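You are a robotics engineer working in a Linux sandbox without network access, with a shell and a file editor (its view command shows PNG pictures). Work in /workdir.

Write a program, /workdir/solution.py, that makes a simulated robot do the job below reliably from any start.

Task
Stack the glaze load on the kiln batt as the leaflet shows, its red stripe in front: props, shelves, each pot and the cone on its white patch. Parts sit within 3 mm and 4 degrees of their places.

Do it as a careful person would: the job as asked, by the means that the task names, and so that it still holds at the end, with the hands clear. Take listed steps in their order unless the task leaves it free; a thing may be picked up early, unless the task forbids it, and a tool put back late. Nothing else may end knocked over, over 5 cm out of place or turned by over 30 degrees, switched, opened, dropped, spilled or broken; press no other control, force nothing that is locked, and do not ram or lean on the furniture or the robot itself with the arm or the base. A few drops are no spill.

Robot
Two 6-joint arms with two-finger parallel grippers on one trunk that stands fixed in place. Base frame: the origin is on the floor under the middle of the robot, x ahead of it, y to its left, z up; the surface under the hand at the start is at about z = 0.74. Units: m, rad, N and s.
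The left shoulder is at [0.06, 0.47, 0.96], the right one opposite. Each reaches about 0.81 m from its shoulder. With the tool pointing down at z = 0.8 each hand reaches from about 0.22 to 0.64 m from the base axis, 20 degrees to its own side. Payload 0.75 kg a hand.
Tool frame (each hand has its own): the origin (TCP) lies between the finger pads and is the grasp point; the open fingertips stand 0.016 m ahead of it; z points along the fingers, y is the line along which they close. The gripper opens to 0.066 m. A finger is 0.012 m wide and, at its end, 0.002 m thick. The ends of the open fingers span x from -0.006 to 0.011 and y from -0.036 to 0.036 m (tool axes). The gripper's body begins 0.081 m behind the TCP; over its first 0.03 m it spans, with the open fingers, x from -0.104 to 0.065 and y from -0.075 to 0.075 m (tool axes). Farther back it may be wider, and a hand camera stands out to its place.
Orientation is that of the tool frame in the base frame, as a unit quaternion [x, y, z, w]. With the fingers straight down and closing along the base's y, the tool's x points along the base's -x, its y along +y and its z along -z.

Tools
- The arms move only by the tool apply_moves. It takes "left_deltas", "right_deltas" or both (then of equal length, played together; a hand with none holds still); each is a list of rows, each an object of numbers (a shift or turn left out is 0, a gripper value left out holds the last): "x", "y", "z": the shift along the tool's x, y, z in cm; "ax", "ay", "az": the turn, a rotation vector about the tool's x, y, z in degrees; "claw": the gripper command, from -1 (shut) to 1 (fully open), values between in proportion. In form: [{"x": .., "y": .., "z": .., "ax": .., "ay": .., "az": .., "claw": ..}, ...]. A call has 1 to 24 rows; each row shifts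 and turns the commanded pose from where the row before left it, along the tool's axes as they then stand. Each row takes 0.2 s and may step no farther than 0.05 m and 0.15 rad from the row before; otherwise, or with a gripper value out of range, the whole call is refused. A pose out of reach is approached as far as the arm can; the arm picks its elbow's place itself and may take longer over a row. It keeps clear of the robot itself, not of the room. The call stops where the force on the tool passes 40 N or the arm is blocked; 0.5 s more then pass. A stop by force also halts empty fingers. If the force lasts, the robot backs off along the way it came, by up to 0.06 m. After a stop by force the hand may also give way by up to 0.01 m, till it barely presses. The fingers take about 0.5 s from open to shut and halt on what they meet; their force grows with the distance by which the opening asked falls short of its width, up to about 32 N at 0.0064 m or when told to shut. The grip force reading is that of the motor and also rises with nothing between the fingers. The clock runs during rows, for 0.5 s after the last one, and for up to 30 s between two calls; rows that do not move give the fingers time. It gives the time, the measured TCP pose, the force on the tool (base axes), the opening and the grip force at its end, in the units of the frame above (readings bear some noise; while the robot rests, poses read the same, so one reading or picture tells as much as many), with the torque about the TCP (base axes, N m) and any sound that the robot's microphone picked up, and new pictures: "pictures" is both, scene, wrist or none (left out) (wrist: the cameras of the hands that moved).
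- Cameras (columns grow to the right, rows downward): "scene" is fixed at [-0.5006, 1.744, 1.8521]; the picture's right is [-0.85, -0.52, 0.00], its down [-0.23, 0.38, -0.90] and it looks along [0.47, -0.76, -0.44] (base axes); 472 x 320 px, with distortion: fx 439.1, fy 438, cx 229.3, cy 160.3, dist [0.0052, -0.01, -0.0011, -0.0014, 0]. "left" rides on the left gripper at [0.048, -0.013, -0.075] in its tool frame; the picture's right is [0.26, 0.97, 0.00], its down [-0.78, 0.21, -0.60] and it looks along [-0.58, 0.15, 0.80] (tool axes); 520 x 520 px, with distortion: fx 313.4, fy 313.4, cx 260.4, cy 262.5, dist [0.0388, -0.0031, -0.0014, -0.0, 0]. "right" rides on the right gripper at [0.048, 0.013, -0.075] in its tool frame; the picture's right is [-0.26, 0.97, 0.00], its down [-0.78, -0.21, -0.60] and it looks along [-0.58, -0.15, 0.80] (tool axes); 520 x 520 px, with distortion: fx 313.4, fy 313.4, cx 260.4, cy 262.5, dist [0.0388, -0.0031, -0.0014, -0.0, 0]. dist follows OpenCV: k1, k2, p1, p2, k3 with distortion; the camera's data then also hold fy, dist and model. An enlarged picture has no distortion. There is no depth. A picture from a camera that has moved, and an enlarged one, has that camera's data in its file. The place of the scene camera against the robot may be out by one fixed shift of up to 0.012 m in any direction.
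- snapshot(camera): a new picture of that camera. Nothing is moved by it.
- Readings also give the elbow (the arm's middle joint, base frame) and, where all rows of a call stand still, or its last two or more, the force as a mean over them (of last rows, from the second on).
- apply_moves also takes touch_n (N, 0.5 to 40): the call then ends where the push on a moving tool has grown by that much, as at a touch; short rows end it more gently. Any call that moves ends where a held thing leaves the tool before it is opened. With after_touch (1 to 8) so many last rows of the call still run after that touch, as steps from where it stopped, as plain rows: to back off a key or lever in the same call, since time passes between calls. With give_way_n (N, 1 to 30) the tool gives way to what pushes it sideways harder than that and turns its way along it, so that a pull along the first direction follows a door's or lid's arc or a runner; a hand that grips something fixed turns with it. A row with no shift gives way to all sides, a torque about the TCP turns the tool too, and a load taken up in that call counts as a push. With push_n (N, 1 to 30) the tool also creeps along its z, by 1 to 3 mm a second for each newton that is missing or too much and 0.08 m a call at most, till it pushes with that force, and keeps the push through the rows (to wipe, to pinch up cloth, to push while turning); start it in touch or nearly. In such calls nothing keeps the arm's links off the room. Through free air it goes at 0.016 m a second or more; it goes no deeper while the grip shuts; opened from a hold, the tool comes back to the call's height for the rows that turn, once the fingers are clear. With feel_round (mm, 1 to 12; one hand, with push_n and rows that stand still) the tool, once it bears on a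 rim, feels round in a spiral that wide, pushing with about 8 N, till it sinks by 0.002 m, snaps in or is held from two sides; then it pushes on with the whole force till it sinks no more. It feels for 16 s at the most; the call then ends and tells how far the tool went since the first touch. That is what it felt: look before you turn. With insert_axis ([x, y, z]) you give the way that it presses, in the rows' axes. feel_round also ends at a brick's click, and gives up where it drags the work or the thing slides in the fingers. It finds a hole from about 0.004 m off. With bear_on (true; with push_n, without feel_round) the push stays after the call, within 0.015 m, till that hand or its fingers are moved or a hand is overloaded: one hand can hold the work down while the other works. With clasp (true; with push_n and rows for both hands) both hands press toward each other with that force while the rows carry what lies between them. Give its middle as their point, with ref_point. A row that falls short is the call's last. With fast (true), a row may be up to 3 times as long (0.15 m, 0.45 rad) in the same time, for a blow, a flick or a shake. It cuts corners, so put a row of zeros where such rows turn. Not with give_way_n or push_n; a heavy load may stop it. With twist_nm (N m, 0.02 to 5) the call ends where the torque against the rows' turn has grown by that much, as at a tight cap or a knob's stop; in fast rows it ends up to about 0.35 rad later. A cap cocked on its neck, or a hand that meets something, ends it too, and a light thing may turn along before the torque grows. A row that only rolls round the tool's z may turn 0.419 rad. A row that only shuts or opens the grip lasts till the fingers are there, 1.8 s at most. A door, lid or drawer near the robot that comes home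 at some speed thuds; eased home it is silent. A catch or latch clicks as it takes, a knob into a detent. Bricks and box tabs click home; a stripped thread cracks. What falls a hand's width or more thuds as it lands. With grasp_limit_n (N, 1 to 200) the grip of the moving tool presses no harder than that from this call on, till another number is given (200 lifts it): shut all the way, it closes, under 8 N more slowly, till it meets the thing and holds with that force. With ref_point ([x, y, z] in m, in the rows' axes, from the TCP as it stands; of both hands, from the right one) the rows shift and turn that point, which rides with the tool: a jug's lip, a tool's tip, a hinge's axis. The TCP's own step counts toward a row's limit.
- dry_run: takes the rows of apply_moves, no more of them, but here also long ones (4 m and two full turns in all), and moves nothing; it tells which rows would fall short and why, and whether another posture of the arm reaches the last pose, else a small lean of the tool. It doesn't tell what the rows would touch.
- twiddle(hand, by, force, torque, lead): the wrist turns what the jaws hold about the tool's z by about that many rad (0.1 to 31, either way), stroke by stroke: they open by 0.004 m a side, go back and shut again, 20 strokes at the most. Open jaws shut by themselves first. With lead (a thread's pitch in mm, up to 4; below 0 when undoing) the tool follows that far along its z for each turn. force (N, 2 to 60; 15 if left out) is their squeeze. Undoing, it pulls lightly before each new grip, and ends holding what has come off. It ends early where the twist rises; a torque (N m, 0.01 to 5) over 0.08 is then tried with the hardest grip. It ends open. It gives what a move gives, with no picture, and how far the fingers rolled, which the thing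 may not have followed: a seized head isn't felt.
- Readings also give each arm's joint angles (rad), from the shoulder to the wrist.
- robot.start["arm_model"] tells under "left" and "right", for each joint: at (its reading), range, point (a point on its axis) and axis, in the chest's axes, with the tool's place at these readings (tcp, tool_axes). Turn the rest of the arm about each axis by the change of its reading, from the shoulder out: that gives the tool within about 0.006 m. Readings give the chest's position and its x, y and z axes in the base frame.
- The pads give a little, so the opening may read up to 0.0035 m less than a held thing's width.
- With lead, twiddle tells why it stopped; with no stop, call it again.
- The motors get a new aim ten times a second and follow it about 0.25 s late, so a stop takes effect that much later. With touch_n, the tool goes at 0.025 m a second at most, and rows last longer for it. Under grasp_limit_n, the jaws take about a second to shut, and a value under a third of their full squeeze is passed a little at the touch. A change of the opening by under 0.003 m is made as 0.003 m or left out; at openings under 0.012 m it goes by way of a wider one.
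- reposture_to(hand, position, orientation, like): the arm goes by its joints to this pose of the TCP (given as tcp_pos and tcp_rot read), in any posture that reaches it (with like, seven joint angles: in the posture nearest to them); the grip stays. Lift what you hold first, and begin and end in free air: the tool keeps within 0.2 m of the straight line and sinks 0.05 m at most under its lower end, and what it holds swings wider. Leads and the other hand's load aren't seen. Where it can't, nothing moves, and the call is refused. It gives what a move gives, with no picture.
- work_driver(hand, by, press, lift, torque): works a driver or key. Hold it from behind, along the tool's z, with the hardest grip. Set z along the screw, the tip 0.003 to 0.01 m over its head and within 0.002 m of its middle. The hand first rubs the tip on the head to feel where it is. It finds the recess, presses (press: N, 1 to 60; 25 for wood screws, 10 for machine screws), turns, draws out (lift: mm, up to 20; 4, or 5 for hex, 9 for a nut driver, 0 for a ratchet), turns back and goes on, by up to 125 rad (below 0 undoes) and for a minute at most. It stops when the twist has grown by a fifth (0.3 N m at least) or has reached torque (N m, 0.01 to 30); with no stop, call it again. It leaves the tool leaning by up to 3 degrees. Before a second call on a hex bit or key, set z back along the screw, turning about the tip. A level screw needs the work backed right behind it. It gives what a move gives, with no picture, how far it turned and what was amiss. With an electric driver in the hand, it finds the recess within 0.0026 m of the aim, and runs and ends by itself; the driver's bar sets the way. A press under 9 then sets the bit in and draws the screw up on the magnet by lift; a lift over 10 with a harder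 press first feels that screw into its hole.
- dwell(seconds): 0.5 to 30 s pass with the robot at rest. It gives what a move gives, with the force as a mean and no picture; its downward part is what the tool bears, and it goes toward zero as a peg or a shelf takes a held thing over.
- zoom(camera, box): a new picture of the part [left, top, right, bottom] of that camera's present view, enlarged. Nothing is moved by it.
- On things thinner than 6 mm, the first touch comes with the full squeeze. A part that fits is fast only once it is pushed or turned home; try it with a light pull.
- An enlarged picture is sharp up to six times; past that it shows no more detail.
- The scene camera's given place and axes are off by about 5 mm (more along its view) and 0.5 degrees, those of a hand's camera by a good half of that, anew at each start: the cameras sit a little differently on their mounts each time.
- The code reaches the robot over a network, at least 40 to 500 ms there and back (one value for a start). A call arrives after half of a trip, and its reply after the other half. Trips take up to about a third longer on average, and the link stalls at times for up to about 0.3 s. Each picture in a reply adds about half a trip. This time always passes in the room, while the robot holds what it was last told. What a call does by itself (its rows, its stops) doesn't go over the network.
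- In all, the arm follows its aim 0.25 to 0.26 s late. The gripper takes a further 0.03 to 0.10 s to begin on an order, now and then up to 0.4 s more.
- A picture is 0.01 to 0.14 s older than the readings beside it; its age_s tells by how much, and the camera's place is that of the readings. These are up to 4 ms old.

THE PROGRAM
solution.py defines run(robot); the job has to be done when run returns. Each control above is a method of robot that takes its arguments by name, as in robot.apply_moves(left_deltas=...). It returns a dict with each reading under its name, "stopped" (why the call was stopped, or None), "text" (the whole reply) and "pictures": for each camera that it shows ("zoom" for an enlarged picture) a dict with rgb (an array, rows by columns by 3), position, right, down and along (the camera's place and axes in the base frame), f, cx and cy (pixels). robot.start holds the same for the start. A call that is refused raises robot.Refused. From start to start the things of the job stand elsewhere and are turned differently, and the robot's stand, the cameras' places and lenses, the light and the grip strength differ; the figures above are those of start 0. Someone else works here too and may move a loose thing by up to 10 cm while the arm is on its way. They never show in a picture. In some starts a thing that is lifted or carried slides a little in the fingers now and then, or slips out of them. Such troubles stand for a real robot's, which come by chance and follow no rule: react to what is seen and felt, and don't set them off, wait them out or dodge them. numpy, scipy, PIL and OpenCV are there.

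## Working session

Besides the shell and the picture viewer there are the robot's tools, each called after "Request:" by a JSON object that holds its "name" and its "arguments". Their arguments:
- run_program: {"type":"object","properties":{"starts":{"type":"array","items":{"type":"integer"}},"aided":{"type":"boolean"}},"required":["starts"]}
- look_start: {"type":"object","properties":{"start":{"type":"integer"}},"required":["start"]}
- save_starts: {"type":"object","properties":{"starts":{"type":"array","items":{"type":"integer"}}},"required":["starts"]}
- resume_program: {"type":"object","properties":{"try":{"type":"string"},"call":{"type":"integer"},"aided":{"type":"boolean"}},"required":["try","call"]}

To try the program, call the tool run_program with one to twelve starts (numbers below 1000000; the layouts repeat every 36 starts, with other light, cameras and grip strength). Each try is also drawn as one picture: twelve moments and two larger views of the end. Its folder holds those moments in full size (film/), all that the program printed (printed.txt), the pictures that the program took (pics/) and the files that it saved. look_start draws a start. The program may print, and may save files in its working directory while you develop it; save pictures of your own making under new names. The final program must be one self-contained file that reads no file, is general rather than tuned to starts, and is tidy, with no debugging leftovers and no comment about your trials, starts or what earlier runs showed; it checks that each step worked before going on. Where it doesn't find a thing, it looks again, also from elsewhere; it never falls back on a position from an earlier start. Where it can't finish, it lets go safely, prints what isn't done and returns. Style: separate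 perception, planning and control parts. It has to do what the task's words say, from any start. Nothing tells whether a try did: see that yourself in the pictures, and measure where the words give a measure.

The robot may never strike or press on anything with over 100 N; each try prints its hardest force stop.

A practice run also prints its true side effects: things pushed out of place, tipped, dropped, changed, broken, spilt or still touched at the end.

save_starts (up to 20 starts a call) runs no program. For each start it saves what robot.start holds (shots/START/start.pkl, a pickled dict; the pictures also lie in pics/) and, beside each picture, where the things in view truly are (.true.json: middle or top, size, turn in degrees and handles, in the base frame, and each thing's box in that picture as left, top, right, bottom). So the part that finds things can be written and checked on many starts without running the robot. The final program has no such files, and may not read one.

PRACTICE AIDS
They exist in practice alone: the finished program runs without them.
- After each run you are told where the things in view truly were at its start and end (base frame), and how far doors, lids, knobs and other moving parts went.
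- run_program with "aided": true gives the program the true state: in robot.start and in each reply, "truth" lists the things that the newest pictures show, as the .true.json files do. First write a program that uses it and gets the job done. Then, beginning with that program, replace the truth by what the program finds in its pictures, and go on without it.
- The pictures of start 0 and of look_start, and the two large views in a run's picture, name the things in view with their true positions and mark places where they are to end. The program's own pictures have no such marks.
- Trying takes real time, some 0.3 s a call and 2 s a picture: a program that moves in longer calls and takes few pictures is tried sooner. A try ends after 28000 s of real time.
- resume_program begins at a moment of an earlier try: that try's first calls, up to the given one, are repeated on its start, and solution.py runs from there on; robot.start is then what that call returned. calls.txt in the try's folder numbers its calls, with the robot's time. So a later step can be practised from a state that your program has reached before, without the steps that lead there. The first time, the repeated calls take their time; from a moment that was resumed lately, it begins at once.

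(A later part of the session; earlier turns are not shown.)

```bash
cd /workdir && cat src/50_plan.py src/55_haul.py
```

```text
# ======================================================================================
# Planning
# ======================================================================================

@dataclass(frozen=True)
class Grip:
    """How the fingers take a shape, in mm: its width, the height that they close on, how far their
    tips reach past that point and the height that the tips stay above; and their force in N."""
    width: float
    height: float
    depth: float
    lowest: float
    force: float


GRIPS = {PROP: Grip(28, 53, 9, 30, 25), CUP: Grip(51.5, 35, 9, 15, 20), VASE: Grip(43, 28, 9, 10, 20),
         INK_POT: Grip(46, 20, 9, 6, 20), LID: Grip(15, 20.5, 6, 14, 20), CONE: Grip(28, 5, 3.5, 1.5, 15),
         SHELF: Grip(56, 5, 3.5, 1.5, 40), BATT: Grip(12, 17, 2.5, 14.5, 40)}
PAD = np.array([3.4, 0, 16]) * MM
TIP_CORNERS = np.array([(-1.5, 0, 16), (8.4, 0, 16)]) * MM
WIDEST = 66 * MM
LEANS = np.array([0, 7, 14, -7, 21, -14, 28, -21, 35, -28, 42, -35, 49, -42, 56, 65, 77, -77, 90, -90,
                  103, -103, 135, -135]) * DEG
HEADINGS = np.arange(24) * 15 * DEG
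STAND_FRONT, STAND_TOP = 0.195, 0.835
STAND_EDGE = np.array([(STAND_FRONT, y, STAND_TOP) for y in np.arange(-0.6, 0.6, 0.01)])


def grasp_pose(shape, heading, lean):
    """The tool's pose in a shape's frame."""
    grip, rotation = GRIPS[shape], tool_rotation(heading, lean)
    tool = pose(UP * grip.height * MM - rotation @ (PAD - UP * grip.depth * MM), rotation)
    return shifted(tool, UP * max(0, grip.lowest * MM - carry(tool, TIP_CORNERS)[:, 2].min()))


def openings_for(shape):
    """Openings that leave a shape free, the tightest first."""
    return [min(WIDEST, (GRIPS[shape].width + room) * MM) for room in (7, 10, 13, 16)]


def backed(tool, distance):
    return shifted(tool, -distance * tool[:3, 2])


def spins_of(shape, exact):
    """The turns about its own axis that a thing may be set down in."""
    if shape is SHELF:
        return [0, np.pi]
    return [0] if shape is CONE and exact else HEADINGS


@dataclass
class Transfer:
    """A hand, its grasp in the thing's frame, and where the thing is to go."""
    hand: str = None
    grasp: np.ndarray = None
    goal: np.ndarray = None
    cost: float = np.inf


class Planner:
    """Chooses grasps, viewpoints, spare places and paths from what is believed."""

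    CRUISE_GAP = 18 * MM

    def __init__(self, belief):
        self.belief = belief

    # ---- what the arm can reach

    def posture(self, hand, tool):
        arm = self.belief.arms[hand]
        if arm.kinematics.margin(arm.kinematics.solve(tool)) < -0.3:
            return None
        angles = arm.motor_angles(tool)
        return angles if arm.kinematics.margin(angles) >= 0 else None

    def bearing(self, hand, point):
        """Direction and distance of a point from the shoulder, seen from above."""
        x, y = point[:2] - self.belief.arms[hand].kinematics.shoulder[:2]
        return np.arctan2(y, x), np.hypot(x, y)

    def nearest_hand(self, point):
        return min(HANDS, key=lambda hand: self.bearing(hand, point)[1])

    def drawn_in(self, hand, tool):
        """The posture for a pose, brought nearer to the shoulder if it is too far; or None."""
        inward = -turn("z", self.bearing(hand, tool[:3, 3] - 0.2 * tool[:3, 2])[0])[:, 0]
        postures = (self.posture(hand, shifted(tool, inward * step)) for step in np.arange(0, 0.08, 4 * MM))
        return next((angles for angles in postures if angles is not None), None)

    # ---- what it would touch

    def obstacles(self, without=()):
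        return np.vstack([STAND_EDGE] + [carry(thing.pose, thing.shape.skin)
                                         for thing in self.belief.standing() if thing not in without])

    @staticmethod
    def gap(obstacles, shape, placed, within=0.03):
        """The distance of a shape from the obstacles' points, up to a limit."""
        local = carry(inverse(placed), obstacles)
        low, high = shape.bounds
        local = local[((local > low - within) & (local < high + within)).all(1)]
        return shape.distance(local).min(initial=within)

    def headroom(self, shape, placed):
        """How far the corners of a shape stay above the table, the flat things and the robot's stand."""
        corners = carry(placed, shape.corners)
        floor = np.where(corners[:, 0] < STAND_FRONT, STAND_TOP, self.belief.floor(corners))
        return (corners[:, 2] - floor).min()

    def hand_gap(self, obstacles, tool, opening):
        """The hand's distance from all that it would pass on its way down to this pose."""
        blades = fingers(round(opening / MM))
        higher = obstacles[obstacles[:, 2] > carry(tool, blades.corners)[:, 2].min()]
        return min(self.gap(higher, blades, tool), self.gap(higher, HAND_BODY, tool),
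                   self.headroom(HAND_BODY, tool) - 5 * MM)

    def effort(self, hand, tool, opening, obstacles):
        """How awkward it is to work at this pose: to come, to go, and to lift."""
        if tool[2, 2] > -0.3:
            return np.inf
        margin = np.inf
        for place in (tool, backed(tool, 0.07), shifted(tool, UP * 0.025)):
            angles = self.posture(hand, place)
            if angles is None:
                return np.inf
            margin = min(margin, self.belief.arms[hand].kinematics.margin(angles))
        gap = min(self.hand_gap(obstacles, place, opening)
                  for place in (tool, backed(tool, 0.025), shifted(tool, UP * 0.025)))
        if margin < 0.02 or gap < 2 * MM:
            return np.inf
        strain = (max(0, 0.2 - margin) / 0.15) ** 2 + 0.1 * (angles[3] ** 2 + angles[5] ** 2)
        return strain + (max(0, 16 - gap / MM) / 6) ** 2

    def opening_at(self, thing, tool):
        """The opening that keeps the fingers farthest from both the thing and its neighbours."""
        obstacles, width = self.obstacles([thing]), GRIPS[thing.shape].width * MM
        return max(openings_for(thing.shape),
                   key=lambda opening: min((opening - width) / 2, self.hand_gap(obstacles, tool, opening)))

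    # ---- grasping and placing

    def grasps(self, thing, lean):
        """Grasps whose fingers close level and stay above what the thing rests on."""
        if thing.shape is SHELF:
            headings = (np.pi / 2, -np.pi / 2)
        else:
            headings = HEADINGS + np.arctan2(thing.pose[2, 1], thing.pose[2, 0])
        grasps = (grasp_pose(thing.shape, heading, lean) for heading in headings)
        return [grasp for grasp in grasps if abs(thing.pose[2, :3] @ grasp[:3, 1]) < 0.15]

    def placing(self, hand, thing, grasp, goal, exact, obstacles):
        """The easiest way to set a thing down at a goal, given the grasp."""
        best = Transfer()
        for spin in spins_of(thing.shape, exact):
            placed = goal @ flat_pose(0, 0, 0, spin)
            if abs((placed @ grasp)[2, 1]) < 0.3:
                cost = self.effort(hand, placed @ grasp, openings_for(thing.shape)[0], obstacles)
                if cost < best.cost:
                    best = Transfer(hand, grasp, placed, cost)
        return best

    @staticmethod
    def shyness(thing, grasp):
        """The extra cost of a grasp that is like one that has failed."""
        return sum(4 * np.exp(-4 * ((thing.pose @ grasp - tool) ** 2).sum()) for tool in thing.mishaps)

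    def pickings(self, hand, thing, lean, obstacles):
        """The grasps of one lean that can be made, each with its cost, the easiest first."""
        picks = [((lean / (18 * DEG)) ** 2 + self.shyness(thing, grasp)
                  + self.effort(hand, thing.pose @ grasp, openings_for(thing.shape)[0], obstacles), grasp)
                 for grasp in self.grasps(thing, lean)]
        return sorted((pick for pick in picks if np.isfinite(pick[0])), key=lambda pick: pick[0])

    def transfer(self, thing, goals, exact, steepest, obstacles):
        """The easiest single move of a thing. `goals` lists, for each hand, costs and poses to end in."""
        best = Transfer()
        for lean, hand in itertools.product(LEANS[np.abs(LEANS) <= steepest], goals):
            if (lean / (18 * DEG)) ** 2 >= best.cost or self.bearing(hand, thing.pose[:3, 3])[1] > 0.8:
                continue
            picks = self.pickings(hand, thing, lean, obstacles)
            for (cost, grasp), (extra, goal) in itertools.product(
                    picks[:1] if len(spins_of(thing.shape, exact)) > 2 else picks, goals[hand]):
                if cost + extra < best.cost:
                    option = self.placing(hand, thing, grasp, goal, exact, obstacles)
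                    option.cost += cost + extra
                    best = min(best, option, key=lambda plan: plan.cost)
        return best

    def setting_home(self, thing, goal, steepest):
        """A move of a thing straight to its place in the stack."""
        return self.transfer(thing, dict.fromkeys(HANDS, [(0, goal)]), True, steepest, self.obstacles([thing]))

    def spare_places(self, hand, thing, reserved, count=3):
        """Free, level spots in easy reach, each with a cost. `reserved` are points to keep away from."""
        side = np.sign(self.belief.arms[hand].kinematics.shoulder[1])
        spots = np.array(box_corners(np.arange(0.27, 0.6, 0.02), side * np.arange(0.1, 0.46, 0.02), [0.0]))
        ring = spokes(12) * (thing.shape.radius + 0.015)
        levels = self.belief.floor((spots[:, None] + ring).reshape(-1, 3), without=thing).reshape(len(spots), -1)
        spots[:, 2] = levels.max(1)
        taken = np.vstack([reserved, self.obstacles([thing, *(t for t in self.belief.things if t.shape is BOARD)])])
        room = cKDTree(taken[:, :2]).query(spots[:, :2])[0] - thing.shape.radius
        reach = np.array([self.bearing(hand, spot)[1] for spot in spots])
        costs = ((0.08 - room).clip(0) / 0.03) ** 2 + ((reach - 0.42) / 0.1) ** 2 \
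            + np.linalg.norm(spots[:, :2] - thing.pose[:2, 3], axis=1) / 0.3
        costs[(np.ptp(levels, axis=1) > 2 * MM) | (room < 0.02)] = np.inf
        return [(costs[row], spots[row]) for row in np.argsort(costs)[:count] if np.isfinite(costs[row])]

    def setting_aside(self, thing, reserved):
        """A move to a spare place: upright, or else lying so that it can be stood up from there."""
        obstacles = self.obstacles([thing])
        places = {hand: self.spare_places(hand, thing, reserved) for hand in HANDS}
        upright = {hand: [(cost, pose(spot)) for cost, spot in places[hand]] for hand in HANDS}
        plan = self.transfer(thing, upright, False, (22 if thing.shape is SHELF else 60) * DEG, obstacles)
        if plan.hand or is_upright(thing.pose) or thing.shape in FLATS:
            return plan
        lying = {hand: [] for hand in HANDS}
        for hand, heading in itertools.product(HANDS, HEADINGS[::2]):
            rotation = turn("z", heading) @ turn("y", RESTING_TILTS[thing.shape][0] * DEG)
            for _, spot in places[hand][:1]:
                laid = self.belief.rested(thing, pose(spot - rotation @ thing.shape.middle, rotation))
                onward = self.transfer(Thing(thing.name, thing.shape, pose=laid), {hand: upright[hand][:1]},
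                                       False, 60 * DEG, obstacles)
                lying[hand].append((onward.cost, laid))
        return self.transfer(thing, lying, False, np.pi, obstacles)

    def hooking(self, shelf):
        """A hand and its tool poses that draw a far shelf nearer, the open fingers behind it; or None."""
        hand = self.nearest_hand(shelf.pose[:3, 3])
        bearing, distance = self.bearing(hand, shelf.pose[:3, 3])
        across = yaw_of(shelf.pose) + np.pi * (abs(wrap(yaw_of(shelf.pose) - bearing)) > np.pi / 2)
        frame, obstacles = flat_pose(*shelf.pose[:3, 3], across), self.obstacles([shelf])

        def tool(ahead, lean):
            rotation = tool_rotation(0, lean)
            return frame @ pose((ahead, 0, 2.5 * MM) - rotation @ TIP_CORNERS[1], rotation)

        for lean, length in itertools.product(np.arange(7, 50, 3) * DEG, (1.0, 0.6, 0.35)):
            behind = SHELF.bounds[1][0] + 6 * MM + 8 * MM * np.tan(lean + 12 * DEG)
            pull = length * np.clip(distance - 0.52, 0.04, 0.16)
            tools = [tool(behind - share * (pull + 8 * MM), max(lean - share * pull * 2.8, 7 * DEG))
                     for share in np.linspace(0, 1, 6)]
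            end = frame @ flat_pose(-pull, 0, 0)
            level = np.ptp(self.belief.floor(carry(end, SHELF.corners), without=shelf)) < 2 * MM
            clear = all(self.gap(obstacles[obstacles[:, 2] > frame[2, 3] + 2 * MM], SHELF, blend(frame, end, share)) > 5 * MM
                        for share in (0.3, 0.6, 1.0))
            postures = [self.posture(hand, place) for place in (shifted(tools[0], UP * 0.03), *tools)]
            if level and clear and all(angles is not None for angles in postures) \
                    and all(self.hand_gap(obstacles, place, WIDEST) > 2 * MM for place in tools):
                return hand, tools, end
        return None

    # ---- looking and travelling

    def viewpoint(self, hand, target, distance, swing=0.0, lean=-12 * DEG):
        """A tool pose that shows the target in the open half of the picture, as near to the wish as can be."""
        mount, obstacles = self.belief.arms[hand].mount, self.obstacles()
        sight = carry(mount, (0, 0, 0)) + distance * unit(mount[:3, 2] + 0.9 * UP)
        trials = itertools.product(np.arange(0, 70, 6) * DEG, (0, 0.03, 0.06, 0.1), (1, 0.5, 0))
        for extra, back, share in sorted(trials, key=lambda t: t[0] / 0.3 + t[1] / 0.05 + 2 * (1 - t[2])):
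            rotation = tool_rotation(self.bearing(hand, target)[0] + share * swing, lean + extra)
            tool = backed(pose(target - rotation @ sight, rotation), back)
            if self.posture(hand, tool) is not None and self.free(obstacles, tool, WIDEST, None):
                return tool
        return None

    def free(self, obstacles, tool, opening, load):
        solids = [(fingers(round(opening / MM)), tool), (HAND_BODY, tool)]
        solids += [(load.shape, tool @ load.pose)] if load else []
        return all(min(self.gap(obstacles, *solid), self.headroom(*solid)) >= self.CRUISE_GAP for solid in solids)

    def line(self, hand, start, end, step=0.012):
        """Postures along a straight line between two tool poses, or None."""
        twist = to_twist(inverse(start) @ end)
        count = int(max(np.linalg.norm(twist[:3]) / step, np.linalg.norm(twist[3:]) / 0.06)) + 1
        path = [self.drawn_in(hand, blend(start, end, share)) for share in np.arange(1, count + 1) / count]
        return None if any(angles is None for angles in path) else path

    def route(self, hand, angles, goal, opening, load):
        """Straight up, across at the lowest height that clears everything, and straight down; or None."""
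        arm, obstacles = self.belief.arms[hand], self.obstacles()
        start = arm.tool(angles)
        for level in min(start[2, 3], goal[2, 3]) + np.arange(0, 0.3, 0.015):
            above = [shifted(tool, UP * max(0, level - tool[2, 3])) for tool in (start, goal)]
            ends = [angles if level <= start[2, 3] else self.drawn_in(hand, above[0]), self.drawn_in(hand, above[1])]
            if ends[0] is None or ends[1] is None:
                continue
            count = int(max(np.linalg.norm((above[1] - above[0])[:3, 3]) / 0.03, np.abs(ends[1] - ends[0]).max() / 0.1))
            shares = np.linspace(0, 1, count + 3)[1:]
            across = ends[0] + np.outer((shares + np.sin(shares * np.pi / 2) ** 2) / 2, ends[1] - ends[0])
            if all(self.free(obstacles, arm.tool(posture), opening, load) for posture in across):
                up = self.line(hand, start, above[0], 0.02) if level > start[2, 3] else []
                down = self.line(hand, above[1], goal, 0.02) if level > goal[2, 3] else []
                if up is not None and down is not None:
                    return [*up, *across, *down]
        return None


@dataclass
class Stroke:
    """One pull on a peg of the batt: the peg in the batt's frame, and the batt's x, y and yaw along the way."""
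    peg: np.ndarray
    states: np.ndarray


class Haulage:
    """Plans how the batt is drawn from the ware board to where both arms reach it, its stripe to the robot.

    It is too heavy to lift by a peg, and a gripped peg turns in the fingers. So the batt follows each
    pull like a trailer, and a beam search strings such strokes together.
    """

    SWING = 0.22  # The batt turns by one radian for so much pull across the line from its middle to the peg.
    HALF = BATT.bounds[1][:2]
    PEGS = np.array(PEG_SPOTS) * MM
    PULLS = np.vstack([spokes(16)[:, :2] * length for length in (0.014, 0.03, 0.055, 0.085)])
    MARGIN = 11 * MM

    def __init__(self, belief, board, batt):
        self.belief, self.board, self.batt = belief, board, batt
        self.edge = carry(board.pose, BOARD.corners)[:, 0].min()
        self.site = np.array([min(0.305, self.edge - self.HALF[0] - 0.015), 0.0, 0.0])

    @property
    def state(self):
        return np.array([*self.batt.pose[:2, 3], yaw_of(self.batt.pose)])

    def depth(self, states):
        """Half the batt's extent along x."""
        return np.abs(np.cos(states[..., 2])) * self.HALF[0] + np.abs(np.sin(states[..., 2])) * self.HALF[1]

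    def arrived(self, states, slack=1.0):
        misses = np.abs(np.stack([*np.moveaxis(states - self.site, -1, 0)[:2], wrap(states[..., 2])], -1))
        return (misses < slack * np.array([0.016, 0.022, 2.5 * DEG])).all(-1) \
            & (states[..., 0] + self.depth(states) < self.edge - 3 * MM / slack)

    def resting(self, state):
        """The batt's pose at a state: on the board, on the table, or tilted from one to the other."""
        x, y, yaw = state
        depth = self.depth(state)
        if x > self.edge or x + depth < self.edge:
            return flat_pose(x, y, TABLE_Z + FLATS[BOARD] * (x > self.edge), yaw)
        slope = FLATS[BOARD] / (self.edge - x + depth)
        return pose((x, y, TABLE_Z + slope * depth), turn("y", -slope) @ turn("z", yaw))

    @staticmethod
    def turned(points, yaws):
        c, s = np.cos(yaws), np.sin(yaws)
        return np.stack([c * points[..., 0] - s * points[..., 1], s * points[..., 0] + c * points[..., 1]], -1)

    def pull(self, states, pegs, pulls, steps=4):
        """The states that the batt passes, in a new first axis, and where the pegs start and end."""
        yaws, track = states[:, 2], []
        start = states[:, :2] + self.turned(pegs, yaws)
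        for step in range(1, steps + 1):
            yaws = yaws + dot(unit(self.turned(pegs, yaws + np.pi / 2)), pulls) / (steps * self.SWING)
            track.append(np.column_stack([start + pulls * step / steps - self.turned(pegs, yaws), yaws]))
        return np.array(track), np.array([start, start + pulls])

    def touches(self, track, thing):
        """For each stroke of a track: does the batt come too near to the thing?"""
        points = carry(thing.pose, thing.shape.skin)[:, :2]
        points = points[np.unique((points / 0.012).round(), axis=0, return_index=True)[1]]
        points = points[np.linalg.norm(points[:, None] - track[-1, ::37, :2], axis=2).min(1) < 0.2]
        local = self.turned(points[:, None, None] - track[1::2, :, :2], -track[1::2, :, 2])
        return (np.abs(local) < self.HALF + self.MARGIN).all(-1).any((0, 1))

    def allowed(self, states, track):
        """The batt keeps off the stand, turns while it is on the board, and never climbs back."""
        xs, depths = track[..., 0], self.depth(track)
        was_down = states[:, 0] + self.depth(states) < self.edge
        skew = np.abs(wrap(track[..., 2]))
        return ((xs - depths > np.minimum(STAND_FRONT + 0.008, states[:, 0] - self.depth(states)))
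                & ((xs > self.edge + 0.008) | (skew < np.maximum(28 * DEG, np.abs(wrap(states[:, 2])))))
                & ((states[:, 0] > self.edge) | (xs < states[:, 0] + 0.005) | was_down)
                & (~was_down | (xs + depths < self.edge))).all(0)

    def plan(self, beam=40):
        """Strokes that bring the batt to the site, and the things that have to make way; None if there are none."""
        things = [thing for thing in self.belief.standing() if thing.shape not in (BOARD, BATT)]
        trouble = np.array([8.0 if thing.shape is SHELF else 2.5 for thing in things])
        shoulders = np.array([arm.kinematics.shoulder[:2] for arm in self.belief.arms.values()])
        states, costs, hit, stories = self.state[None], np.zeros(1), np.zeros((1, len(things)), bool), [[]]
        best_cost, best = np.inf, None
        for depth in range(20):
            parent, peg, pull = (index.ravel() for index in np.indices((len(states), 4, len(self.PULLS))))
            track, ends = self.pull(states[parent], self.PEGS[peg], self.PULLS[pull])
            reach = np.linalg.norm(ends[:, None] - shoulders[:, None], axis=3).max(0).min(0)
            cost = costs[parent] + 1 + np.linalg.norm(self.PULLS[pull], axis=1) / 0.2 + ((reach - 0.57).clip(0) / 0.05) ** 2
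            cost[(reach > 0.675) | ~self.allowed(states[parent], track)] = np.inf
            done = self.arrived(track[-1], 0.6)
            way = np.hypot(np.linalg.norm(track[-1, :, :2] - self.site[:2], axis=1) / 0.05, wrap(track[-1, :, 2]) / 0.17)
            ahead = ~done * (1 + way) * 1.15 ** depth
            rows = np.argsort(cost + ahead + hit[parent] @ trouble)[:25 * beam]
            rows = rows[np.isfinite(cost[rows])]
            if not len(rows):
                break
            hits = hit[parent[rows]] | np.array([self.touches(track[:, rows], thing) for thing in things], bool).T
            order = np.argsort(cost[rows] + ahead[rows] + hits @ trouble)
            cells = (track[-1, rows[order]] / (0.012, 0.012, 4 * DEG)).round()
            order = order[np.sort(np.unique(cells, axis=0, return_index=True)[1])[:beam]]
            rows, hit = rows[order], hits[order]
            states, costs = track[-1, rows], cost[rows]
            stories = [stories[parent[row]] + [Stroke(self.PEGS[peg[row]], track[:, row])] for row in rows]
            totals = costs + hit @ trouble
            for index in np.flatnonzero(done[rows]):
                if totals[index] < best_cost:
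                    best_cost, best = totals[index], (stories[index], list(itertools.compress(things, hit[index])))
            if totals.min() + 1 >= best_cost:
                break
        return best

    def swept(self, strokes):
        """Points of the ground that the batt covers on its way and at the site."""
        states = [self.site] + [state for stroke in strokes for state in stroke.states]
        return np.vstack([carry(self.resting(state), BATT.skin[::6]) for state in states])

    def tools(self, stroke, grasp):
        """The tool's poses along a stroke; it stays as upright as it starts."""
        start, point = self.batt.pose @ grasp, carry(grasp, PAD)
        rotations = [turn("z", state[2] - self.state[2]) @ start[:3, :3] for state in stroke.states]
        return [pose(carry(self.resting(state), point) - rotation @ PAD, rotation)
                for state, rotation in zip(stroke.states, rotations)]

    def hold(self, planner, stroke):
        """The hand and the grasp on the peg that suit a stroke."""
        best, obstacles, opening = Transfer(), planner.obstacles([self.batt]), openings_for(BATT)[-1]
        for lean, hand, heading in itertools.product(LEANS[np.abs(LEANS) < 40 * DEG], HANDS, HEADINGS):
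            grasp = pose((*stroke.peg, 0)) @ grasp_pose(BATT, heading, lean)
            cost = (lean / (18 * DEG)) ** 2 + planner.shyness(self.batt, grasp)
            for tool in [self.batt.pose @ grasp, *self.tools(stroke, grasp)[1::2]] if cost < best.cost else []:
                cost += planner.effort(hand, tool, opening, obstacles) if cost < best.cost else 0
            if cost < best.cost:
                best = Transfer(hand, grasp, self.resting(stroke.states[-1]), cost)
        return best
```

```bash
cd /workdir && cat src/60_hand.py src/70_skills.py src/80_job.py tmp/dev.py tmp/exp13.py
```

```text
# ======================================================================================
# Control
# ======================================================================================

class Setback(Exception):
    """A step went wrong and has to be tried afresh."""


class Hand:
    """Moves one arm and its gripper.

    The joints are soft and have friction: each trails its command by an angle that depends on the
    way it last turned, and sags under a load. The commands lead by as much.
    """

    RISING = np.array([-0.1, -0.25, -0.55, -0.1, -0.2, -0.15]) * DEG
    FALLING = np.array([0.08, 1.4, 0.4, 0.1, 0.2, 0.15]) * DEG
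    RESTING = (RISING + FALLING) / 2

    def __init__(self, robot, name, model):
        self.robot, self.name, self.model = robot, name, model
        self.note(robot.start)
        self.sag = np.zeros(6)
        self.load = None
        self.parked = False
        self.take_stock()

    def note(self, reply):
        self.reply = reply
        self.angles = self.model.kinematics.read(reply, self.name)
        self.opening = reply[f"{self.name}_gripper_width"]

    @property
    def tool(self):
        return self.model.tool(self.angles)

    def take_stock(self):
        """Command the arm to stay where it is, so that its command is known."""
        self.command = self.angles - self.RESTING - self.sag
        tool = self.model.kinematics.forward(self.command)
        try:
            self.note(self.robot.reposture_to(hand=self.name, position=tool[:3, 3].tolist(),
                                              orientation=Rotation.from_matrix(tool[:3, :3]).as_quat().tolist(),
                                              like=list(self.reply[f"{self.name}_joint angles"])))
        except self.robot.Refused:
            pass

    def rows_to(self, command):
        """Rows that take the commanded posture to a new one, none of them too long."""
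        for count in itertools.count(1):
            tools = [self.model.kinematics.forward(angles) for angles in np.linspace(self.command, command, count + 1)]
            steps = np.array([to_twist(inverse(first) @ second) for first, second in zip(tools, tools[1:])])
            if (np.linalg.norm(steps.reshape(-1, 2, 3), axis=2) < (0.048, 0.145)).all():
                self.command = command
                return [dict(zip(("x", "y", "z", "ax", "ay", "az"), np.r_[step[:3] * 100, step[3:] / DEG].tolist()))
                        for step in steps]

    def play(self, rows, picture=False, **options):
        for first in range(0, len(rows), 24):
            pictures = "wrist" if picture and first + 24 >= len(rows) else "none"
            self.note(self.robot.apply_moves(**{f"{self.name}_deltas": rows[first:first + 24]},
                                             pictures=pictures, **options))
            stopped = self.reply["stopped"]
            if stopped or "out of reach" in self.reply["text"]:
                self.take_stock()
                raise Setback(f"the {self.name} arm stopped short: {stopped or 'out of reach'}")

    def follow(self, path, picture=False, learn=0.5):
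        """Go through a list of postures. What the joints miss at the end counts, in part, as sag."""
        expected, driven, rows = self.angles, np.zeros(6, bool), []
        for goal in path:
            moving = np.abs(goal - expected) > 0.04 * DEG
            lag = np.where(moving, np.where(goal > expected, self.RISING, self.FALLING), self.RESTING)
            expected = np.where(moving, goal, expected)
            rows += self.rows_to(np.where(driven & ~moving, self.command, expected - lag - self.sag))
            driven |= moving
        self.play(rows + [{}], picture)
        self.sag = (self.sag + learn * driven * (self.angles - expected)).clip(-2 * DEG, 2 * DEG)

    def settle(self, tool, point, across, upright=1.5 * MM, tries=5):
        """Correct the tool's pose till a point that rides with it is this near to its place."""
        for _ in range(tries):
            here = carry(self.tool, point)
            miss = np.r_[carry(tool, point) - here, Rotation.from_matrix(tool[:3, :3] @ self.tool[:3, :3].T).as_rotvec()]
            if np.hypot(*miss[:2]) < across and abs(miss[2]) < upright and abs(miss[5]) < 0.6 * DEG:
                return
            weights = 1 / np.array([0.3 * MM, 0.3 * MM, 0.7 * upright, 1 * DEG, 1 * DEG, 0.3 * DEG])
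            slopes = self.model.kinematics.jacobian(self.angles, here) * weights[:, None]
            reluctance = np.diag(1 / (np.array([0.15, 0.15, 0.1, 0.6, 0.6, 0.6]) * DEG) ** 2)
            self.follow([self.angles + np.linalg.solve(slopes.T @ slopes + reluctance, slopes.T @ (weights * miss))])

    def relax(self):
        """Take the strain out of the joints, so that they stay put when the fingers open."""
        self.play(self.rows_to(self.angles - self.RESTING - self.sag))

    def open(self, opening=WIDEST):
        if abs(opening - self.opening) > 1.5 * MM or self.load:
            self.play([{"claw": 2 * opening / WIDEST - 1}, {}], grasp_limit_n=200)

    def shut(self, force):
        self.play([{"claw": -1}, {}], grasp_limit_n=force)


class Skills:
    """Looking, taking and setting down, each checked as it goes."""

    # Tool poses that show the left half of the table: x, y, z, heading and lean in degrees.
    SURVEY = [(0.26, 0.08, 1.0, -25, -8), (0.44, 0.19, 0.98, -20, 3), (0.29, 0.32, 0.98, -10, -8),
              (0.45, 0.42, 0.98, -10, 0), (0.32, 0.52, 0.98, -5, -8)]

    def __init__(self, robot, things):
        self.belief = Belief(robot.start, things)
        self.eyes, self.planner = Eyes(self.belief), Planner(self.belief)
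        self.hands = {name: Hand(robot, name, self.belief.arms[name]) for name in HANDS}

    # ---- moving

    def park(self, hand):
        if not hand.parked:
            side = 1 if hand.name == "left" else -1
            hand.follow(self.route(hand, pose((0.29, 0.55 * side, 1.02), tool_rotation(0.1 * side))))
            hand.parked = True

    def route(self, hand, tool):
        path = self.planner.route(hand.name, hand.angles, tool, hand.opening, hand.load)
        if path is None:
            raise Setback(f"there is no clear way for the {hand.name} hand")
        return path

    def travel(self, hand, tool, picture=False):
        """Go anywhere, over all things and with the other hand out of the way."""
        for other in self.hands.values():
            if other is not hand:
                self.park(other)
        hand.parked = False
        hand.follow(self.route(hand, tool), picture)

    def move(self, hand, tool, picture=False, learn=0.5, step=0.012):
        """Go a short, straight way."""
        path = self.planner.line(hand.name, hand.tool, tool, step)
        if path is None:
            raise Setback(f"the {hand.name} hand can't reach there")
        hand.follow(path, picture, learn)

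    # ---- looking

    def view(self, hand):
        """The picture that the hand's last move ended with."""
        view = View(hand.reply["pictures"][hand.name], hand.name, hand.angles, hand.opening)
        view.wood = self.eyes.wood.get(hand.name)
        return view

    def observe(self, hand):
        """Bring the belief up to date from the hand's picture; tells which things were seen in place."""
        view = self.view(hand)
        if hand.load:
            self.check_load(hand, view)
        return self.eyes.track_all(view)

    def survey(self):
        views = []
        for hand, side, offset in ((self.hands["right"], -1, 0.03), (self.hands["left"], 1, 0.0)):
            for x, y, z, heading, lean in self.SURVEY[::-1 if hand.parked else 1]:
                tool = pose((x, side * y + offset, z), tool_rotation(side * heading * DEG, lean * DEG))
                self.travel(hand, tool, True)
                views.append(self.view(hand))
        return views

    def look_at(self, hand, point, distance, swing=0.0, lean=-12 * DEG):
        tool = self.planner.viewpoint(hand.name, point, distance, swing, lean)
        if tool is None:
            return None
        hand.open()
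        self.travel(hand, tool, True)
        return self.view(hand)

    def look_round(self, point, without=(), distance=0.2, hand=None):
        """Close views of a place from two sides."""
        hand, views = hand or self.hands[self.planner.nearest_hand(point)], []
        for swing, lean in ((-40 * DEG, -10 * DEG), (40 * DEG, 8 * DEG)):
            view = self.look_at(hand, point, distance, swing, lean)
            if view:
                self.eyes.track_all(view, without)
                views.append(view)
        return views

    def search(self, things, views, hint=None):
        """Find things of one kind in some views, with closer looks where they leave a doubt."""
        if things[0].shape is SHELF:
            for shelf in things:
                self.eyes.find_shelf(shelf, views)
            return
        for point in self.eyes.find_round(things, views, hint)[:1 + len(things)]:
            missing = [thing for thing in things if thing.pose is None]
            close = self.look_round(point) if missing else []
            if close:
                self.eyes.find_round(missing, close, point)

    def locate(self, thing):
        """Look afresh at a thing that is to be taken, and search for it if it has gone."""
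        if thing.pose is not None:
            point = carry(thing.pose, thing.shape.middle)
            views = self.look_round(point, [thing], 0.25 if thing.shape is SHELF else 0.2)
            thing.pose = None
            if views:
                self.search([thing], views, point)
        if thing.pose is None:
            self.search([thing], self.survey())
        if thing.pose is None:
            raise Setback(f"the {thing.name} is nowhere to be seen")

    # ---- taking

    def reach_for(self, hand, thing, grasp):
        """Bring the open fingers round a thing, looking at it on the way."""
        def approach(clearance):
            tool = thing.pose @ grasp
            top = carry(thing.pose, thing.shape.skin)[:, 2].max()
            return backed(tool, (top + clearance - carry(tool, TIP_CORNERS)[:, 2].min()) / -tool[2, 2])

        hand.open()
        for clearance, go in ((0.035, self.travel), (0.008, self.move)):
            go(hand, approach(clearance), True)
            view = self.view(hand)
            self.eyes.track_all(view, [thing])
            self.belief.loosen(thing, spread_of(thing.pose, (1 * MM, 1 * MM, 0), 0, 0.5 * DEG))
            if not self.eyes.track(view, thing):
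                raise Setback(f"the {thing.name} isn't where it was")
        tool = thing.pose @ grasp
        hand.open(self.planner.opening_at(thing, tool))
        self.move(hand, backed(tool, 0.006), step=0.008)
        if np.linalg.norm((hand.tool - backed(tool, 0.006))[:3, 3]) > 7 * MM:
            raise Setback(f"something is in the way to the {thing.name}")
        self.move(hand, tool, learn=0, step=0.004)
        hand.settle(tool, PAD, 1.6 * MM, 1.0 * MM if GRIPS[thing.shape].depth < 5 else 2.5 * MM, 3)

    def holds(self, hand, thing):
        return -6 * MM < hand.opening - GRIPS[thing.shape].width * MM < 3 * MM

    def take(self, hand, thing, grasp):
        self.reach_for(hand, thing, grasp)
        hand.shut(GRIPS[thing.shape].force)
        if not self.holds(hand, thing):
            raise Setback(f"the fingers missed the {thing.name}")
        # Shutting centres the thing between the fingers, but leaves it where it is along them.
        held = from_twist(to_twist(inverse(hand.tool) @ thing.pose @ grasp) * (1, 0, 1, 0, 1, 0)) @ inverse(grasp)
        pivot = carry(grasp, PAD)
        self.belief.put(thing, held, spread_of(held, (1 * MM, 0.4 * MM, 1 * MM), 1.5 * DEG, 2 * DEG, pivot), hand.name)
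        self.belief.change_load(hand.name, 1.0)
        hand.load, hand.empty_sag = thing, hand.sag
        self.move(hand, shifted(hand.tool, UP * 0.035), True, step=0.007)
        self.observe(hand)

    def check_load(self, hand, view):
        """Measure how the thing sits in the fingers; it may have slid since the last look."""
        thing = hand.load
        if hand.opening < 0.3 * GRIPS[thing.shape].width * MM:
            raise Setback(f"the {thing.name} has slipped out")
        pivot = carry(inverse(thing.pose), PAD)
        for shift, tilt, reaches, good in ((0.5 * MM, 0.7 * DEG, (6, 4, 3, 2, 2), 0.5),
                                           (5 * MM, 8 * DEG, (24, 16, 10, 6, 4, 3, 2), 0.42)):
            self.belief.loosen(thing, spread_of(thing.pose, (shift, 0.1 * MM, shift), tilt, tilt / 2, pivot))
            if self.eyes.track(view, thing, reaches, good):
                return
        raise Setback(f"the {thing.name} sits in the fingers in an unknown way")

    # ---- setting down

    def press_down(self, hand, goal, start, step=4 * MM):
        """Lower the load from a height over its goal till it is borne. Gives its miss then."""
        for height in np.arange(start, -22 * MM, -step):
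            self.move(hand, shifted(goal, UP * height) @ inverse(hand.load.pose), learn=0, step=0.003)
            miss = (hand.tool @ hand.load.pose - goal)[:3, 3]
            if miss[2] - height > 4 * MM:
                break
        return miss

    def set_down(self, hand, goal, entry=0.0, within=np.inf):
        """Put the load at a goal, which is a function that gives its pose as now believed.

        `entry` is the depth by which it goes over a peg or into a mouth, `within` the miss that is allowed.
        """
        thing = hand.load

        def over(height):
            return shifted(goal(), UP * (entry + height)) @ inverse(thing.pose)

        self.travel(hand, over(0.022), True)
        self.observe(hand)
        for attempt in range(7):
            self.move(hand, over(0.006), True, step=0.006)
            self.observe(hand)
            hand.settle(over(0.004), thing.pose[:3, 3], min(within, 3 * MM) / 2, 2 * MM)
            miss = self.press_down(hand, goal(), entry - 1 * MM)
            self.on_touch(hand, attempt, miss)
            if not entry and abs(miss[2]) > 3.5 * MM and attempt < 2:
                pass
            elif (not entry or miss[2] < entry / 2) and (entry or np.hypot(*miss[:2]) < within * (1 + attempt / 8)):
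                return self.let_go(hand, goal())
            self.move(hand, shifted(hand.tool, UP * (entry + 0.012 - miss[2])), step=0.004)
        raise Setback(f"the {thing.name} won't go into its place")

    def on_touch(self, hand, attempt, miss):
        pass

    def let_go(self, hand, goal):
        """Open the fingers and draw them off. The thing is expected to settle as it would at the goal."""
        thing, placed = hand.load, hand.tool @ hand.load.pose
        settled = pose((*placed[:2, 3], goal[2, 3]), goal[:3, :3])
        hand.sag = hand.empty_sag
        hand.relax()
        hand.open(self.planner.opening_at(thing, hand.tool))
        hand.load = None
        self.belief.change_load(hand.name, 0.01)
        self.belief.put(thing, settled, spread_of(settled, (2 * MM, 2 * MM, 1 * MM), 0.7 * DEG, 3 * DEG))
        self.draw_off(hand, thing)

    def draw_off(self, hand, thing):
        tool = hand.tool
        rise = carry(thing.pose, thing.shape.skin)[:, 2].max() + 0.012 - carry(tool, TIP_CORNERS)[:, 2].min()
        self.move(hand, backed(tool, max(rise, 0.02) / -tool[2, 2]), step=0.007)
        hand.open()


class Job:
    """The leaflet's steps, in their order."""

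    def __init__(self, robot):
        self.robot = robot
        self.board, self.batt = Thing("ware board", BOARD), Thing("batt", BATT)
        self.shelves = [Thing("half shelf", SHELF) for _ in range(2)]
        self.props = [Thing("prop", PROP) for _ in range(4)]
        self.pots = [Thing("green cup", CUP, "green"), Thing("pink cup", CUP, "pink"),
                     Thing("blue vase", VASE, "blue"), Thing("yellow vase", VASE, "yellow"),
                     Thing("ink pot", INK_POT, "purple"), Thing("cone", CONE, "orange"), Thing("lid", LID, "purple")]
        self.skills = Skills(robot, [self.board, self.batt, *self.shelves, *self.pots, *self.props])
        self.belief, self.eyes, self.planner = self.skills.belief, self.skills.eyes, self.skills.planner
        self.hands = self.skills.hands

    def calibrate(self, hand):
        """Learn an arm's errors from views of the batt in different postures."""
        views = []
        for swing, lean, distance in ((0, -12, 0.3), (-50, 5, 0.26), (50, 5, 0.26), (0, 22, 0.27)):
            view = self.skills.look_at(hand, carry(self.batt.pose, BATT.middle), distance, swing * DEG, lean * DEG)
            if view and self.eyes.sight_batt(self.batt, view):
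                views.append(view)
        return views

    def get_bearings(self):
        """Calibrate both arms and find all things."""
        views = self.skills.survey()
        self.eyes.learn_wood(views)
        for view in views[::2]:
            self.eyes.calibrate_fingers(view)
        _, first = self.eyes.find_flat(self.batt, views)
        if first is None or not self.eyes.sight_batt(self.batt, first):
            raise Setback("the batt is nowhere to be seen")
        for name in HANDS:
            views += self.calibrate(self.hands[name])
        self.eyes.find_board(self.board, views)
        for kind in (self.shelves, *([pot] for pot in self.pots), self.props):
            self.skills.search(kind, views)

# ---------------- dev hooks
import pickle as _pk, time as _time, traceback as _tb
np.set_printoptions(suppress=True,linewidth=200,precision=1)
_D=dict(n=0,log=[],looks=[],truth={},t=0,f=None,calls=[])
def dlog(*a):
    if _D['f'] is None: _D['f']=open('dev.txt','w')
    print(f"[{_D['n']} {_D['t']:.0f}s]",*a,file=_D['f'],flush=True)
class Rec:
    def __init__(s,r): s.r=r; s.start=r.start; s.Refused=r.Refused; s.see(r.start)
    def see(s,r):
        _D['t']=r.get('t',_D['t'])
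        if r.get('truth'): _D['truth']=r['truth']
        _D['calls'].append({k:({c:{a:b for a,b in p.items() if a!='rgb'} for c,p in v.items()} if k=='pictures' else v) for k,v in r.items()})
    def __getattr__(s,k):
        def f(**kw):
            _D['n']+=1
            try: r=getattr(s.r,k)(**kw)
            except s.r.Refused as e: dlog('REFUSED',k,e); _D['calls'].append(('refused',str(e))); raise
            s.see(r)
            if r.get('stopped'): dlog('STOPPED',r['stopped'],r['text'][:200].replace('\n','|'))
            return r
        return f
def _wrap(cls,name,before=None,after=None):
    o=getattr(cls,name)
    def f(s,*a,**k):
        if before: before(s,*a,**k)
        r=o(s,*a,**k)
        if after: after(r,s,*a,**k)
        return r
    setattr(cls,name,f)
def _vi(r,s,*a,**k): s.n=_D['n']
_wrap(View,'__init__',after=_vi)
_om=Eyes.measure
def _ms(s,view,thing,*a,**k):
    X=None
    F=_om(s,view,thing,*a,**k); _D['looks'].append((view.n,view.hand,view.opening,thing.name,F.pose,round(F.share,2),round(F.expected),thing.holder,s.belief.arms[view.hand].mount)); _D['fit']=F; return F
Eyes.measure=_ms
def true_of(t):
    w=t.name.split()[-1]; c=carry(t.pose,t.shape.middle)
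    C=[x for x in _D['truth'] if all(v in x['name'] for v in t.name.split()) and not(w=='pot' and 'lid' in x['name'])]
    return min(C,key=lambda x:np.linalg.norm(c-x['centre'])) if C else None
def where(t):
    if t.pose is None: return t.name+' ?'
    c=carry(t.pose,t.shape.middle); x=None if t.holder else true_of(t)
    return f"{t.name} {(c*1e3).round().astype(int)} tilt{tilt_of(t.pose)/DEG:.0f} yaw{yaw_of(t.pose)/DEG:.0f}"+(f" err{(c-x['centre'])*1e3} T{x['tilt']} Y{wrap(x['yaw']+90,360):.0f}" if x else '')
_wrap(Eyes,'adopt',after=lambda r,s,t,g,v:dlog('adopt %.2f'%g.score,where(t)))
_wrap(Setback,'__init__',before=lambda s,m:dlog('SETBACK',m))
def _lean(g): return np.arctan2(np.hypot(*g[:2,2]),-g[2,2])*np.sign(-g[2,0]+1e-9)/DEG
_wrap(Skills,'reach_for',before=lambda s,h,t,g:dlog('reach',h.name,'lean%.0f'%_lean(g),where(t)),after=lambda r,s,h,t,g:dlog('  at grasp',(h.tool-t.pose@g)[:3,3]*1e3,'share %.2f'%_D['fit'].share,'open %.1f'%(h.opening*1e3)))
_wrap(Hand,'shut',after=lambda r,s,f:dlog('  shut %.1f'%(s.opening*1e3),s.reply[s.name+'_grasp_force']))
def _cl(s,h,v): _D['p']=h.load.pose.copy()
def _cl2(r,s,h,v):
    d=to_twist(h.load.pose@inverse(_D['p']))
    if np.abs(d[:3]).max()>.0007 or np.abs(d[3:]).max()>DEG or _D['fit'].share<.55: dlog('  inhand',d[:3]*1e3,d[3:]/DEG,'share %.2f'%_D['fit'].share,'w %.1f'%(h.opening*1e3))
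_wrap(Skills,'check_load',before=_cl,after=_cl2)
_wrap(Skills,'press_down',after=lambda r,s,h,*a,**k:dlog('  touch',r*1e3,h.reply[h.name+'_wrist_force']))
def dev_end():
    _pk.dump((_D['calls'],_D['looks']),open('dev.pkl','wb')); dlog('cpu',_time.process_time())
def run(robot):
    robot=Rec(robot)
    try:
        J=Job(robot); J.get_bearings(); S=J.skills; P=J.planner; batt=J.batt
        for h in HANDS: dlog(h,J.belief.arms[h].errors[:6]/DEG)
        def sight(h):
            J.belief.loosen(batt,spread_of(batt.pose,(.03,.03,.005),4*DEG,25*DEG))
            for sw in(0,.6):
                v=S.look_at(h,carry(batt.pose,BATT.middle),.27,sw); ok=J.eyes.sight_batt(batt,v)
            dlog('batt',ok,where(batt))
        for shift,spin in ((-.03,0),(0,10),(0,-10),(-.06,0),(-.06,0),(-.06,0)):
            goal=shifted(batt.pose,(shift,0,0))@flat_pose(0,0,0,spin*DEG); best=(np.inf,); ob=P.obstacles([batt])
            for peg,hn,lean,hd in itertools.product(PEG_SPOTS,HANDS,LEANS[:9],HEADINGS):
                g=pose((peg[0]*MM,peg[1]*MM,0))@grasp_pose(BATT,hd,lean); c=(lean/(18*DEG))**2
                if c<best[0]: c+=P.effort(hn,batt.pose@g,.03,ob)
                if c<best[0]: c+=P.effort(hn,shifted(goal@g,UP*.003),.03,ob)
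                if c<best[0]: best=(c,hn,g,peg)
            h=J.hands[best[1]]; g=best[2]; dlog('peg',best[3],'goal',goal[:2,3]*1e3,yaw_of(goal)/DEG)
            S.reach_for(h,batt,g); h.shut(40); p0=batt.pose
            for sh in(.5,1):
                S.move(h,blend(p0,goal,sh)@g,True,learn=0,step=.008); dlog('  pulled',(h.tool-blend(p0,goal,sh)@g)[:3,3]*1e3,h.opening,h.reply[h.name+'_wrist_force'],[ (t['centre'],t['yaw'],t['tilt']) for t in _D['truth'] if 'batt' in t['name']])
            batt.pose=h.tool@inverse(g); h.relax(); h.open(.03); S.draw_off(h,batt); sight(h)
    except Exception: dlog(_tb.format_exc())
    dev_end()
```

View /workdir/start0/pics/000_scene.png

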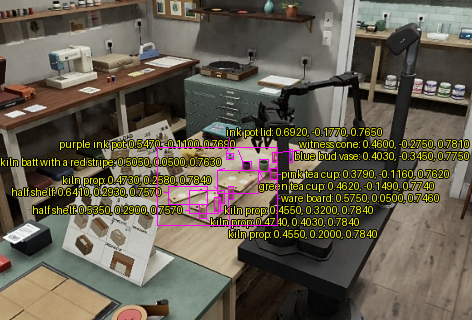

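```bash
cd /workdir && cat tmp/t5.py tmp/t6.py tmp/dbg.py tmp/tr.py; ls runs | tail -5; ls runs/013_start31 runs/013_start31/pics | head -40; cat runs/013_start31/dev.txt | tail -30
```

```text
from t3 import *
def world(s):
    S=pickle.load(open(f'/workdir/shots/{s}/start.pkl','rb')); th=make(); B=Belief(S,th); T=[t for t in truth(s) if 'leaf' not in t['name']]
    for x in th:
        c=[t for t in T if all(w in t['name'] for w in x.name.split()) and not(x.name=='purple pot' and 'lid' in t['name'])]
        if not c: continue
        t=c[0]; T.remove(t)
        if t['tilt']<5: P=tpose(t)
        else:
            R=turn('z',t['yaw']*DEG)@turn('y',t['tilt']*DEG); P=pose(t['centre']-R@x.shape.middle,R)
        B.put(x,P,upright_guess(P).spread)
    return S,th,B,Planner(B)
def desc(p,x,P0):
    if p.hand is None: return 'NONE'
    ln=np.arctan2(np.hypot(*p.grasp[:2,2]),-p.grasp[2,2])*np.sign(-p.grasp[2,0]+1e-9)/DEG
    return f'{p.hand[0]}{ln:.0f}/{p.cost:.0f}'
if __name__=='__main__':
  for s in [int(a) for a in sys.argv[1:]] or range(36):
    S,th,B,P=world(s); t0=time.time(); batt=th[1]
    if th[0].pose is None: continue
    site=flat_pose(min(.315,th[0].pose[0,3]-.155-.075),0,.74); res=carry(site,BATT.skin); o=[]
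    batt.pose=None
    for x in th[4:]:
        if x.pose is not None and np.abs(x.pose[:2,3]-site[:2,3]).max()<.13:
            p=P.setting_aside(x,res); o.append('aside:'+desc(p,x,0)); x.pose=p.goal if p.hand else x.pose
    batt.pose=site; L=lambda x,y,z:site@flat_pose(x*MM,y*MM,z*MM)
    steps=[(x,L(*sp,14)) for x,sp in zip(th[11:],[(34,-74),(-34,-74),(34,74),(-34,74)])]+[(th[4],L(-34,0,14)),(th[5],L(34,0,14))]
    sh=sorted(th[2:4],key=lambda t:t.pose[0,3]); steps+=[(sh[0],L(34,0,70)),(sh[1],L(-34,0,70)),(th[6],L(34,31,80)),(th[7],L(34,-31,80)),(th[8],L(-34,31,80)),(th[10],L(-34,-31,80)),(th[9],L(-34,31,108))]
    for x,g in steps:
        if x.pose is None: o.append('-'); continue
        d=''
        for k in range(3):
            p=P.setting_home(x,g,30*DEG)
            if p.hand: break
            p=P.setting_aside(x,res); d+='('+desc(p,x,0)+')'
            if not p.hand: break
            x.pose=p.goal
        o.append(x.name[:2]+d+desc(p,x,0)); x.pose=g
    print(s,round(time.time()-t0),' '.join(o),flush=True)
from t5 import *
rng=np.random.default_rng(0)
for s in [int(a) for a in sys.argv[1:]] or range(36):
    S,th,B,P=world(s); t0=time.time(); board,batt=th[:2]
    if board.pose is None: continue
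    H=Haulage(B,board,batt); o=[]
    for k in range(25):
        if H.arrived(H.state): break
        r=H.plan()
        if r is None: o.append('NOPLAN'); break
        st,things=r
        if things:
            x=things[0]; p=P.setting_aside(x,H.swept(st)); o.append(x.name.split()[-1]+':'+desc(p,x,0))
            if not p.hand: break
            x.pose=p.goal; continue
        p=H.hold(P,st[0]); o.append(desc(p,0,0))
        if not p.hand: break
        a=st[0]; e=a.states[-1]; D=e[:2]+H.turned(a.peg,e[2])-H.state[:2]-H.turned(a.peg,H.state[2])
        H.SWING=rng.uniform(.18,.28); tr,_=H.pull(H.state[None],a.peg[None],(D+rng.normal(0,.002,2))[None]); H.SWING=.22
        batt.pose=H.resting(tr[-1,0])
    sh=[]
    for x in th[11:]+th[4:6]: x.pose=None
    for x in sorted(th[2:4],key=lambda t:t.pose[0,3]):
        for k in range(4):
            p=P.setting_home(x,flat_pose(.33,0,.81),15*DEG)
            if p.hand: break
            r=P.hooking(x); sh.append('hook%.0f'%(np.arccos(-r[1][0][2,2])/DEG) if r else 'NOHOOK')
            if not r: break
            x.pose=r[2]
        sh.append(desc(p,0,0)); x.pose=None
    print(s,round(time.time()-t0),' '.join(o),'|',*sh,flush=True)
import sys; sys.path.insert(0,'/workdir/tmp')
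from lib import *
from m2 import sheet
import pickle,time
np.set_printoptions(suppress=True,linewidth=200,precision=2)
def given(p):
    R=Rotation.from_matrix(np.array([p['right'],p['down'],p['along']]).T).as_matrix(); return pose(p['position'],R)
def overlay(f,placed,img=None,scale=1,reach=2,crop=None):
    im=cv2.resize(f.view.rgb,None,fx=scale,fy=scale,interpolation=cv2.INTER_CUBIC) if img is None else img
    pts,k,px,n=f.expected_edges(placed)
    if len(px):
        o,c=f.search(px,n,k,reach)
        for p,oo,cc in zip(px,o,c):
            cv2.circle(im,tuple((((p+.5)*scale-.5)*8).round().astype(int).tolist()),8,(0,255,0) if cc>.4 and abs(oo)<1.2 else (255,0,0),-1,shift=3)
    if crop and len(px):
        c=((px.min(0)+px.max(0))/2*scale).astype(int); r=int(np.ptp(px,axis=0).max()*scale*crop/2)+8
        im=cv2.copyMakeBorder(im,r,r,r,r,0)[c[1]:c[1]+2*r,c[0]:c[0]+2*r]
    return im
GL=dict(green='green',pink='pink',blue='blue',yellow='yellow',purple='purple',lid='purple',cone='orange')
SH=dict(cup=CUP,vase=VASE,lid=LID,pot=INK_POT,cone=CONE,prop=PROP,shelf=SHELF,batt=BATT,board=BOARD)
def shape_of(n): return [v for k,v in SH.items() if k in n][0]
def glaze_of(n): return ([v for k,v in GL.items() if k in n]+[None])[0]
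from tr import truth
def load(s,run='010'):
    S,L,T=pickle.load(open(f'/workdir/runs/{run}_start{s}/log.pkl','rb'))
    K={h:Kinematics(S['arm_model'][h],np.array(S['chest position'])) for h in HANDS}
    V=[]
    for h,tag,r in [(h,'start',S) for h in HANDS]+L:
        if h in r['pictures']: v=View(r['pictures'][h],h,K[h].read(r,h),r[h+'_gripper_width']); v.tag=tag; V.append(v)
    return S,V
def tpose(t): return flat_pose(*t['centre'][:2],t['foot_top_z'][0],(t['yaw']+90)*DEG)
import json,pickle,os
def truth(s):
    T={}
    for c in ['scene','left','right']:
        for t in json.load(open(f'/workdir/shots/{s}/pics/000_{c}.true.json'))['things']:
            T[(t['name'],tuple(t['centre']))]=t
    return [T[k] for k in sorted(T)]
012_start14
012_start3
012_start7
013_start10
013_start31
runs/013_start31:
calls.txt
dev.pkl
dev.txt
film
film.png
pics
printed.txt
solution.py

runs/013_start31/pics:
000_left.json
000_left.png
000_right.json
000_right.png
000_scene.json
000_scene.png
005_right.json
005_right.png
006_right.json
006_right.png
007_right.json
007_right.png
009_right.json
009_right.png
010_right.json
010_right.png
013_left.json
013_left.png
014_left.json
014_left.png
015_left.json
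015_left.png
017_left.json
017_left.png
018_left.json
018_left.png
020_left.json
020_left.png
022_left.json
[23 65s] left [-0.6  0.1 -0.2  1.   0.3  2.8]
[23 65s] right [ 0.4  0.2 -0.1 -2.1  1.2  2.8]
[23 65s] peg (-34.0, 74.0) goal [523.8 146.9] -0.36484470162742805
[23 65s] reach left lean0 batt [554 147 763] tilt0 yaw-0 err[-1.2 -3.  -0.2] T0 Y0
[29 90s]   at grasp [-0.1 -0.4 -0.8] share 0.81 open 28.1
[30 92s]   shut 11.7 20.7
[31 93s]   pulled [ 3.4  3.2 -0.6] 0.0117 [8.7, -3.1, -3.3] [([0.546, 0.154, 0.763], -88.0, 0)]
[32 94s]   pulled [ 4.6  4.  -0.6] 0.0117 [8.6, -2.5, -3.3] [([0.537, 0.156, 0.763], -85.0, 0)]
[38 105s] batt True batt [535 153 762] tilt0 yaw4 err[-1.5 -2.7 -0.7] T0 Y5
[38 105s] peg (-34.0, 74.0) goal [535.5 153.3] 14.328045266329847
[38 105s] reach left lean0 batt [535 153 762] tilt0 yaw4 err[-1.5 -2.7 -0.7] T0 Y5
[43 113s]   at grasp [-0.4  0.3  0.2] share 0.76 open 27.6
[44 114s]   shut 11.7 21.1
[45 115s]   pulled [ 0.9  3.2 -0.1] 0.0117 [7.5, -2.8, -3.3] [([0.534, 0.156, 0.763], -84.0, 0)]
[46 116s]   pulled [1.5 5.1 0.4] 0.0117 [7.7, -2.3, -3.0] [([0.532, 0.155, 0.763], -82.0, 0)]
[52 127s] batt True batt [530 152 762] tilt0 yaw8 err[-1.7 -2.9 -0.5] T0 Y8
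[52 127s] peg (34.0, 74.0) goal [530.3 152. ] -2.3422707605848108
[52 127s] reach left lean0 batt [530 152 762] tilt0 yaw8 err[-1.7 -2.9 -0.5] T0 Y8
[54 131s] SETBACK the batt isn't where it was
[54 131s] Traceback (most recent call last):
  File "solution.py", line 1910, in run
    S.reach_for(h,batt,g); h.shut(40); p0=batt.pose
    ~~~~~~~~~~~^^^^^^^^^^
  File "solution.py", line 1860, in f
    r=o(s,*a,**k)
  File "solution.py", line 1698, in reach_for
    raise Setback(f"the {thing.name} isn't where it was")
<run_path>.Setback: the batt isn't where it was

[54 131s] cpu 15.83478635
```

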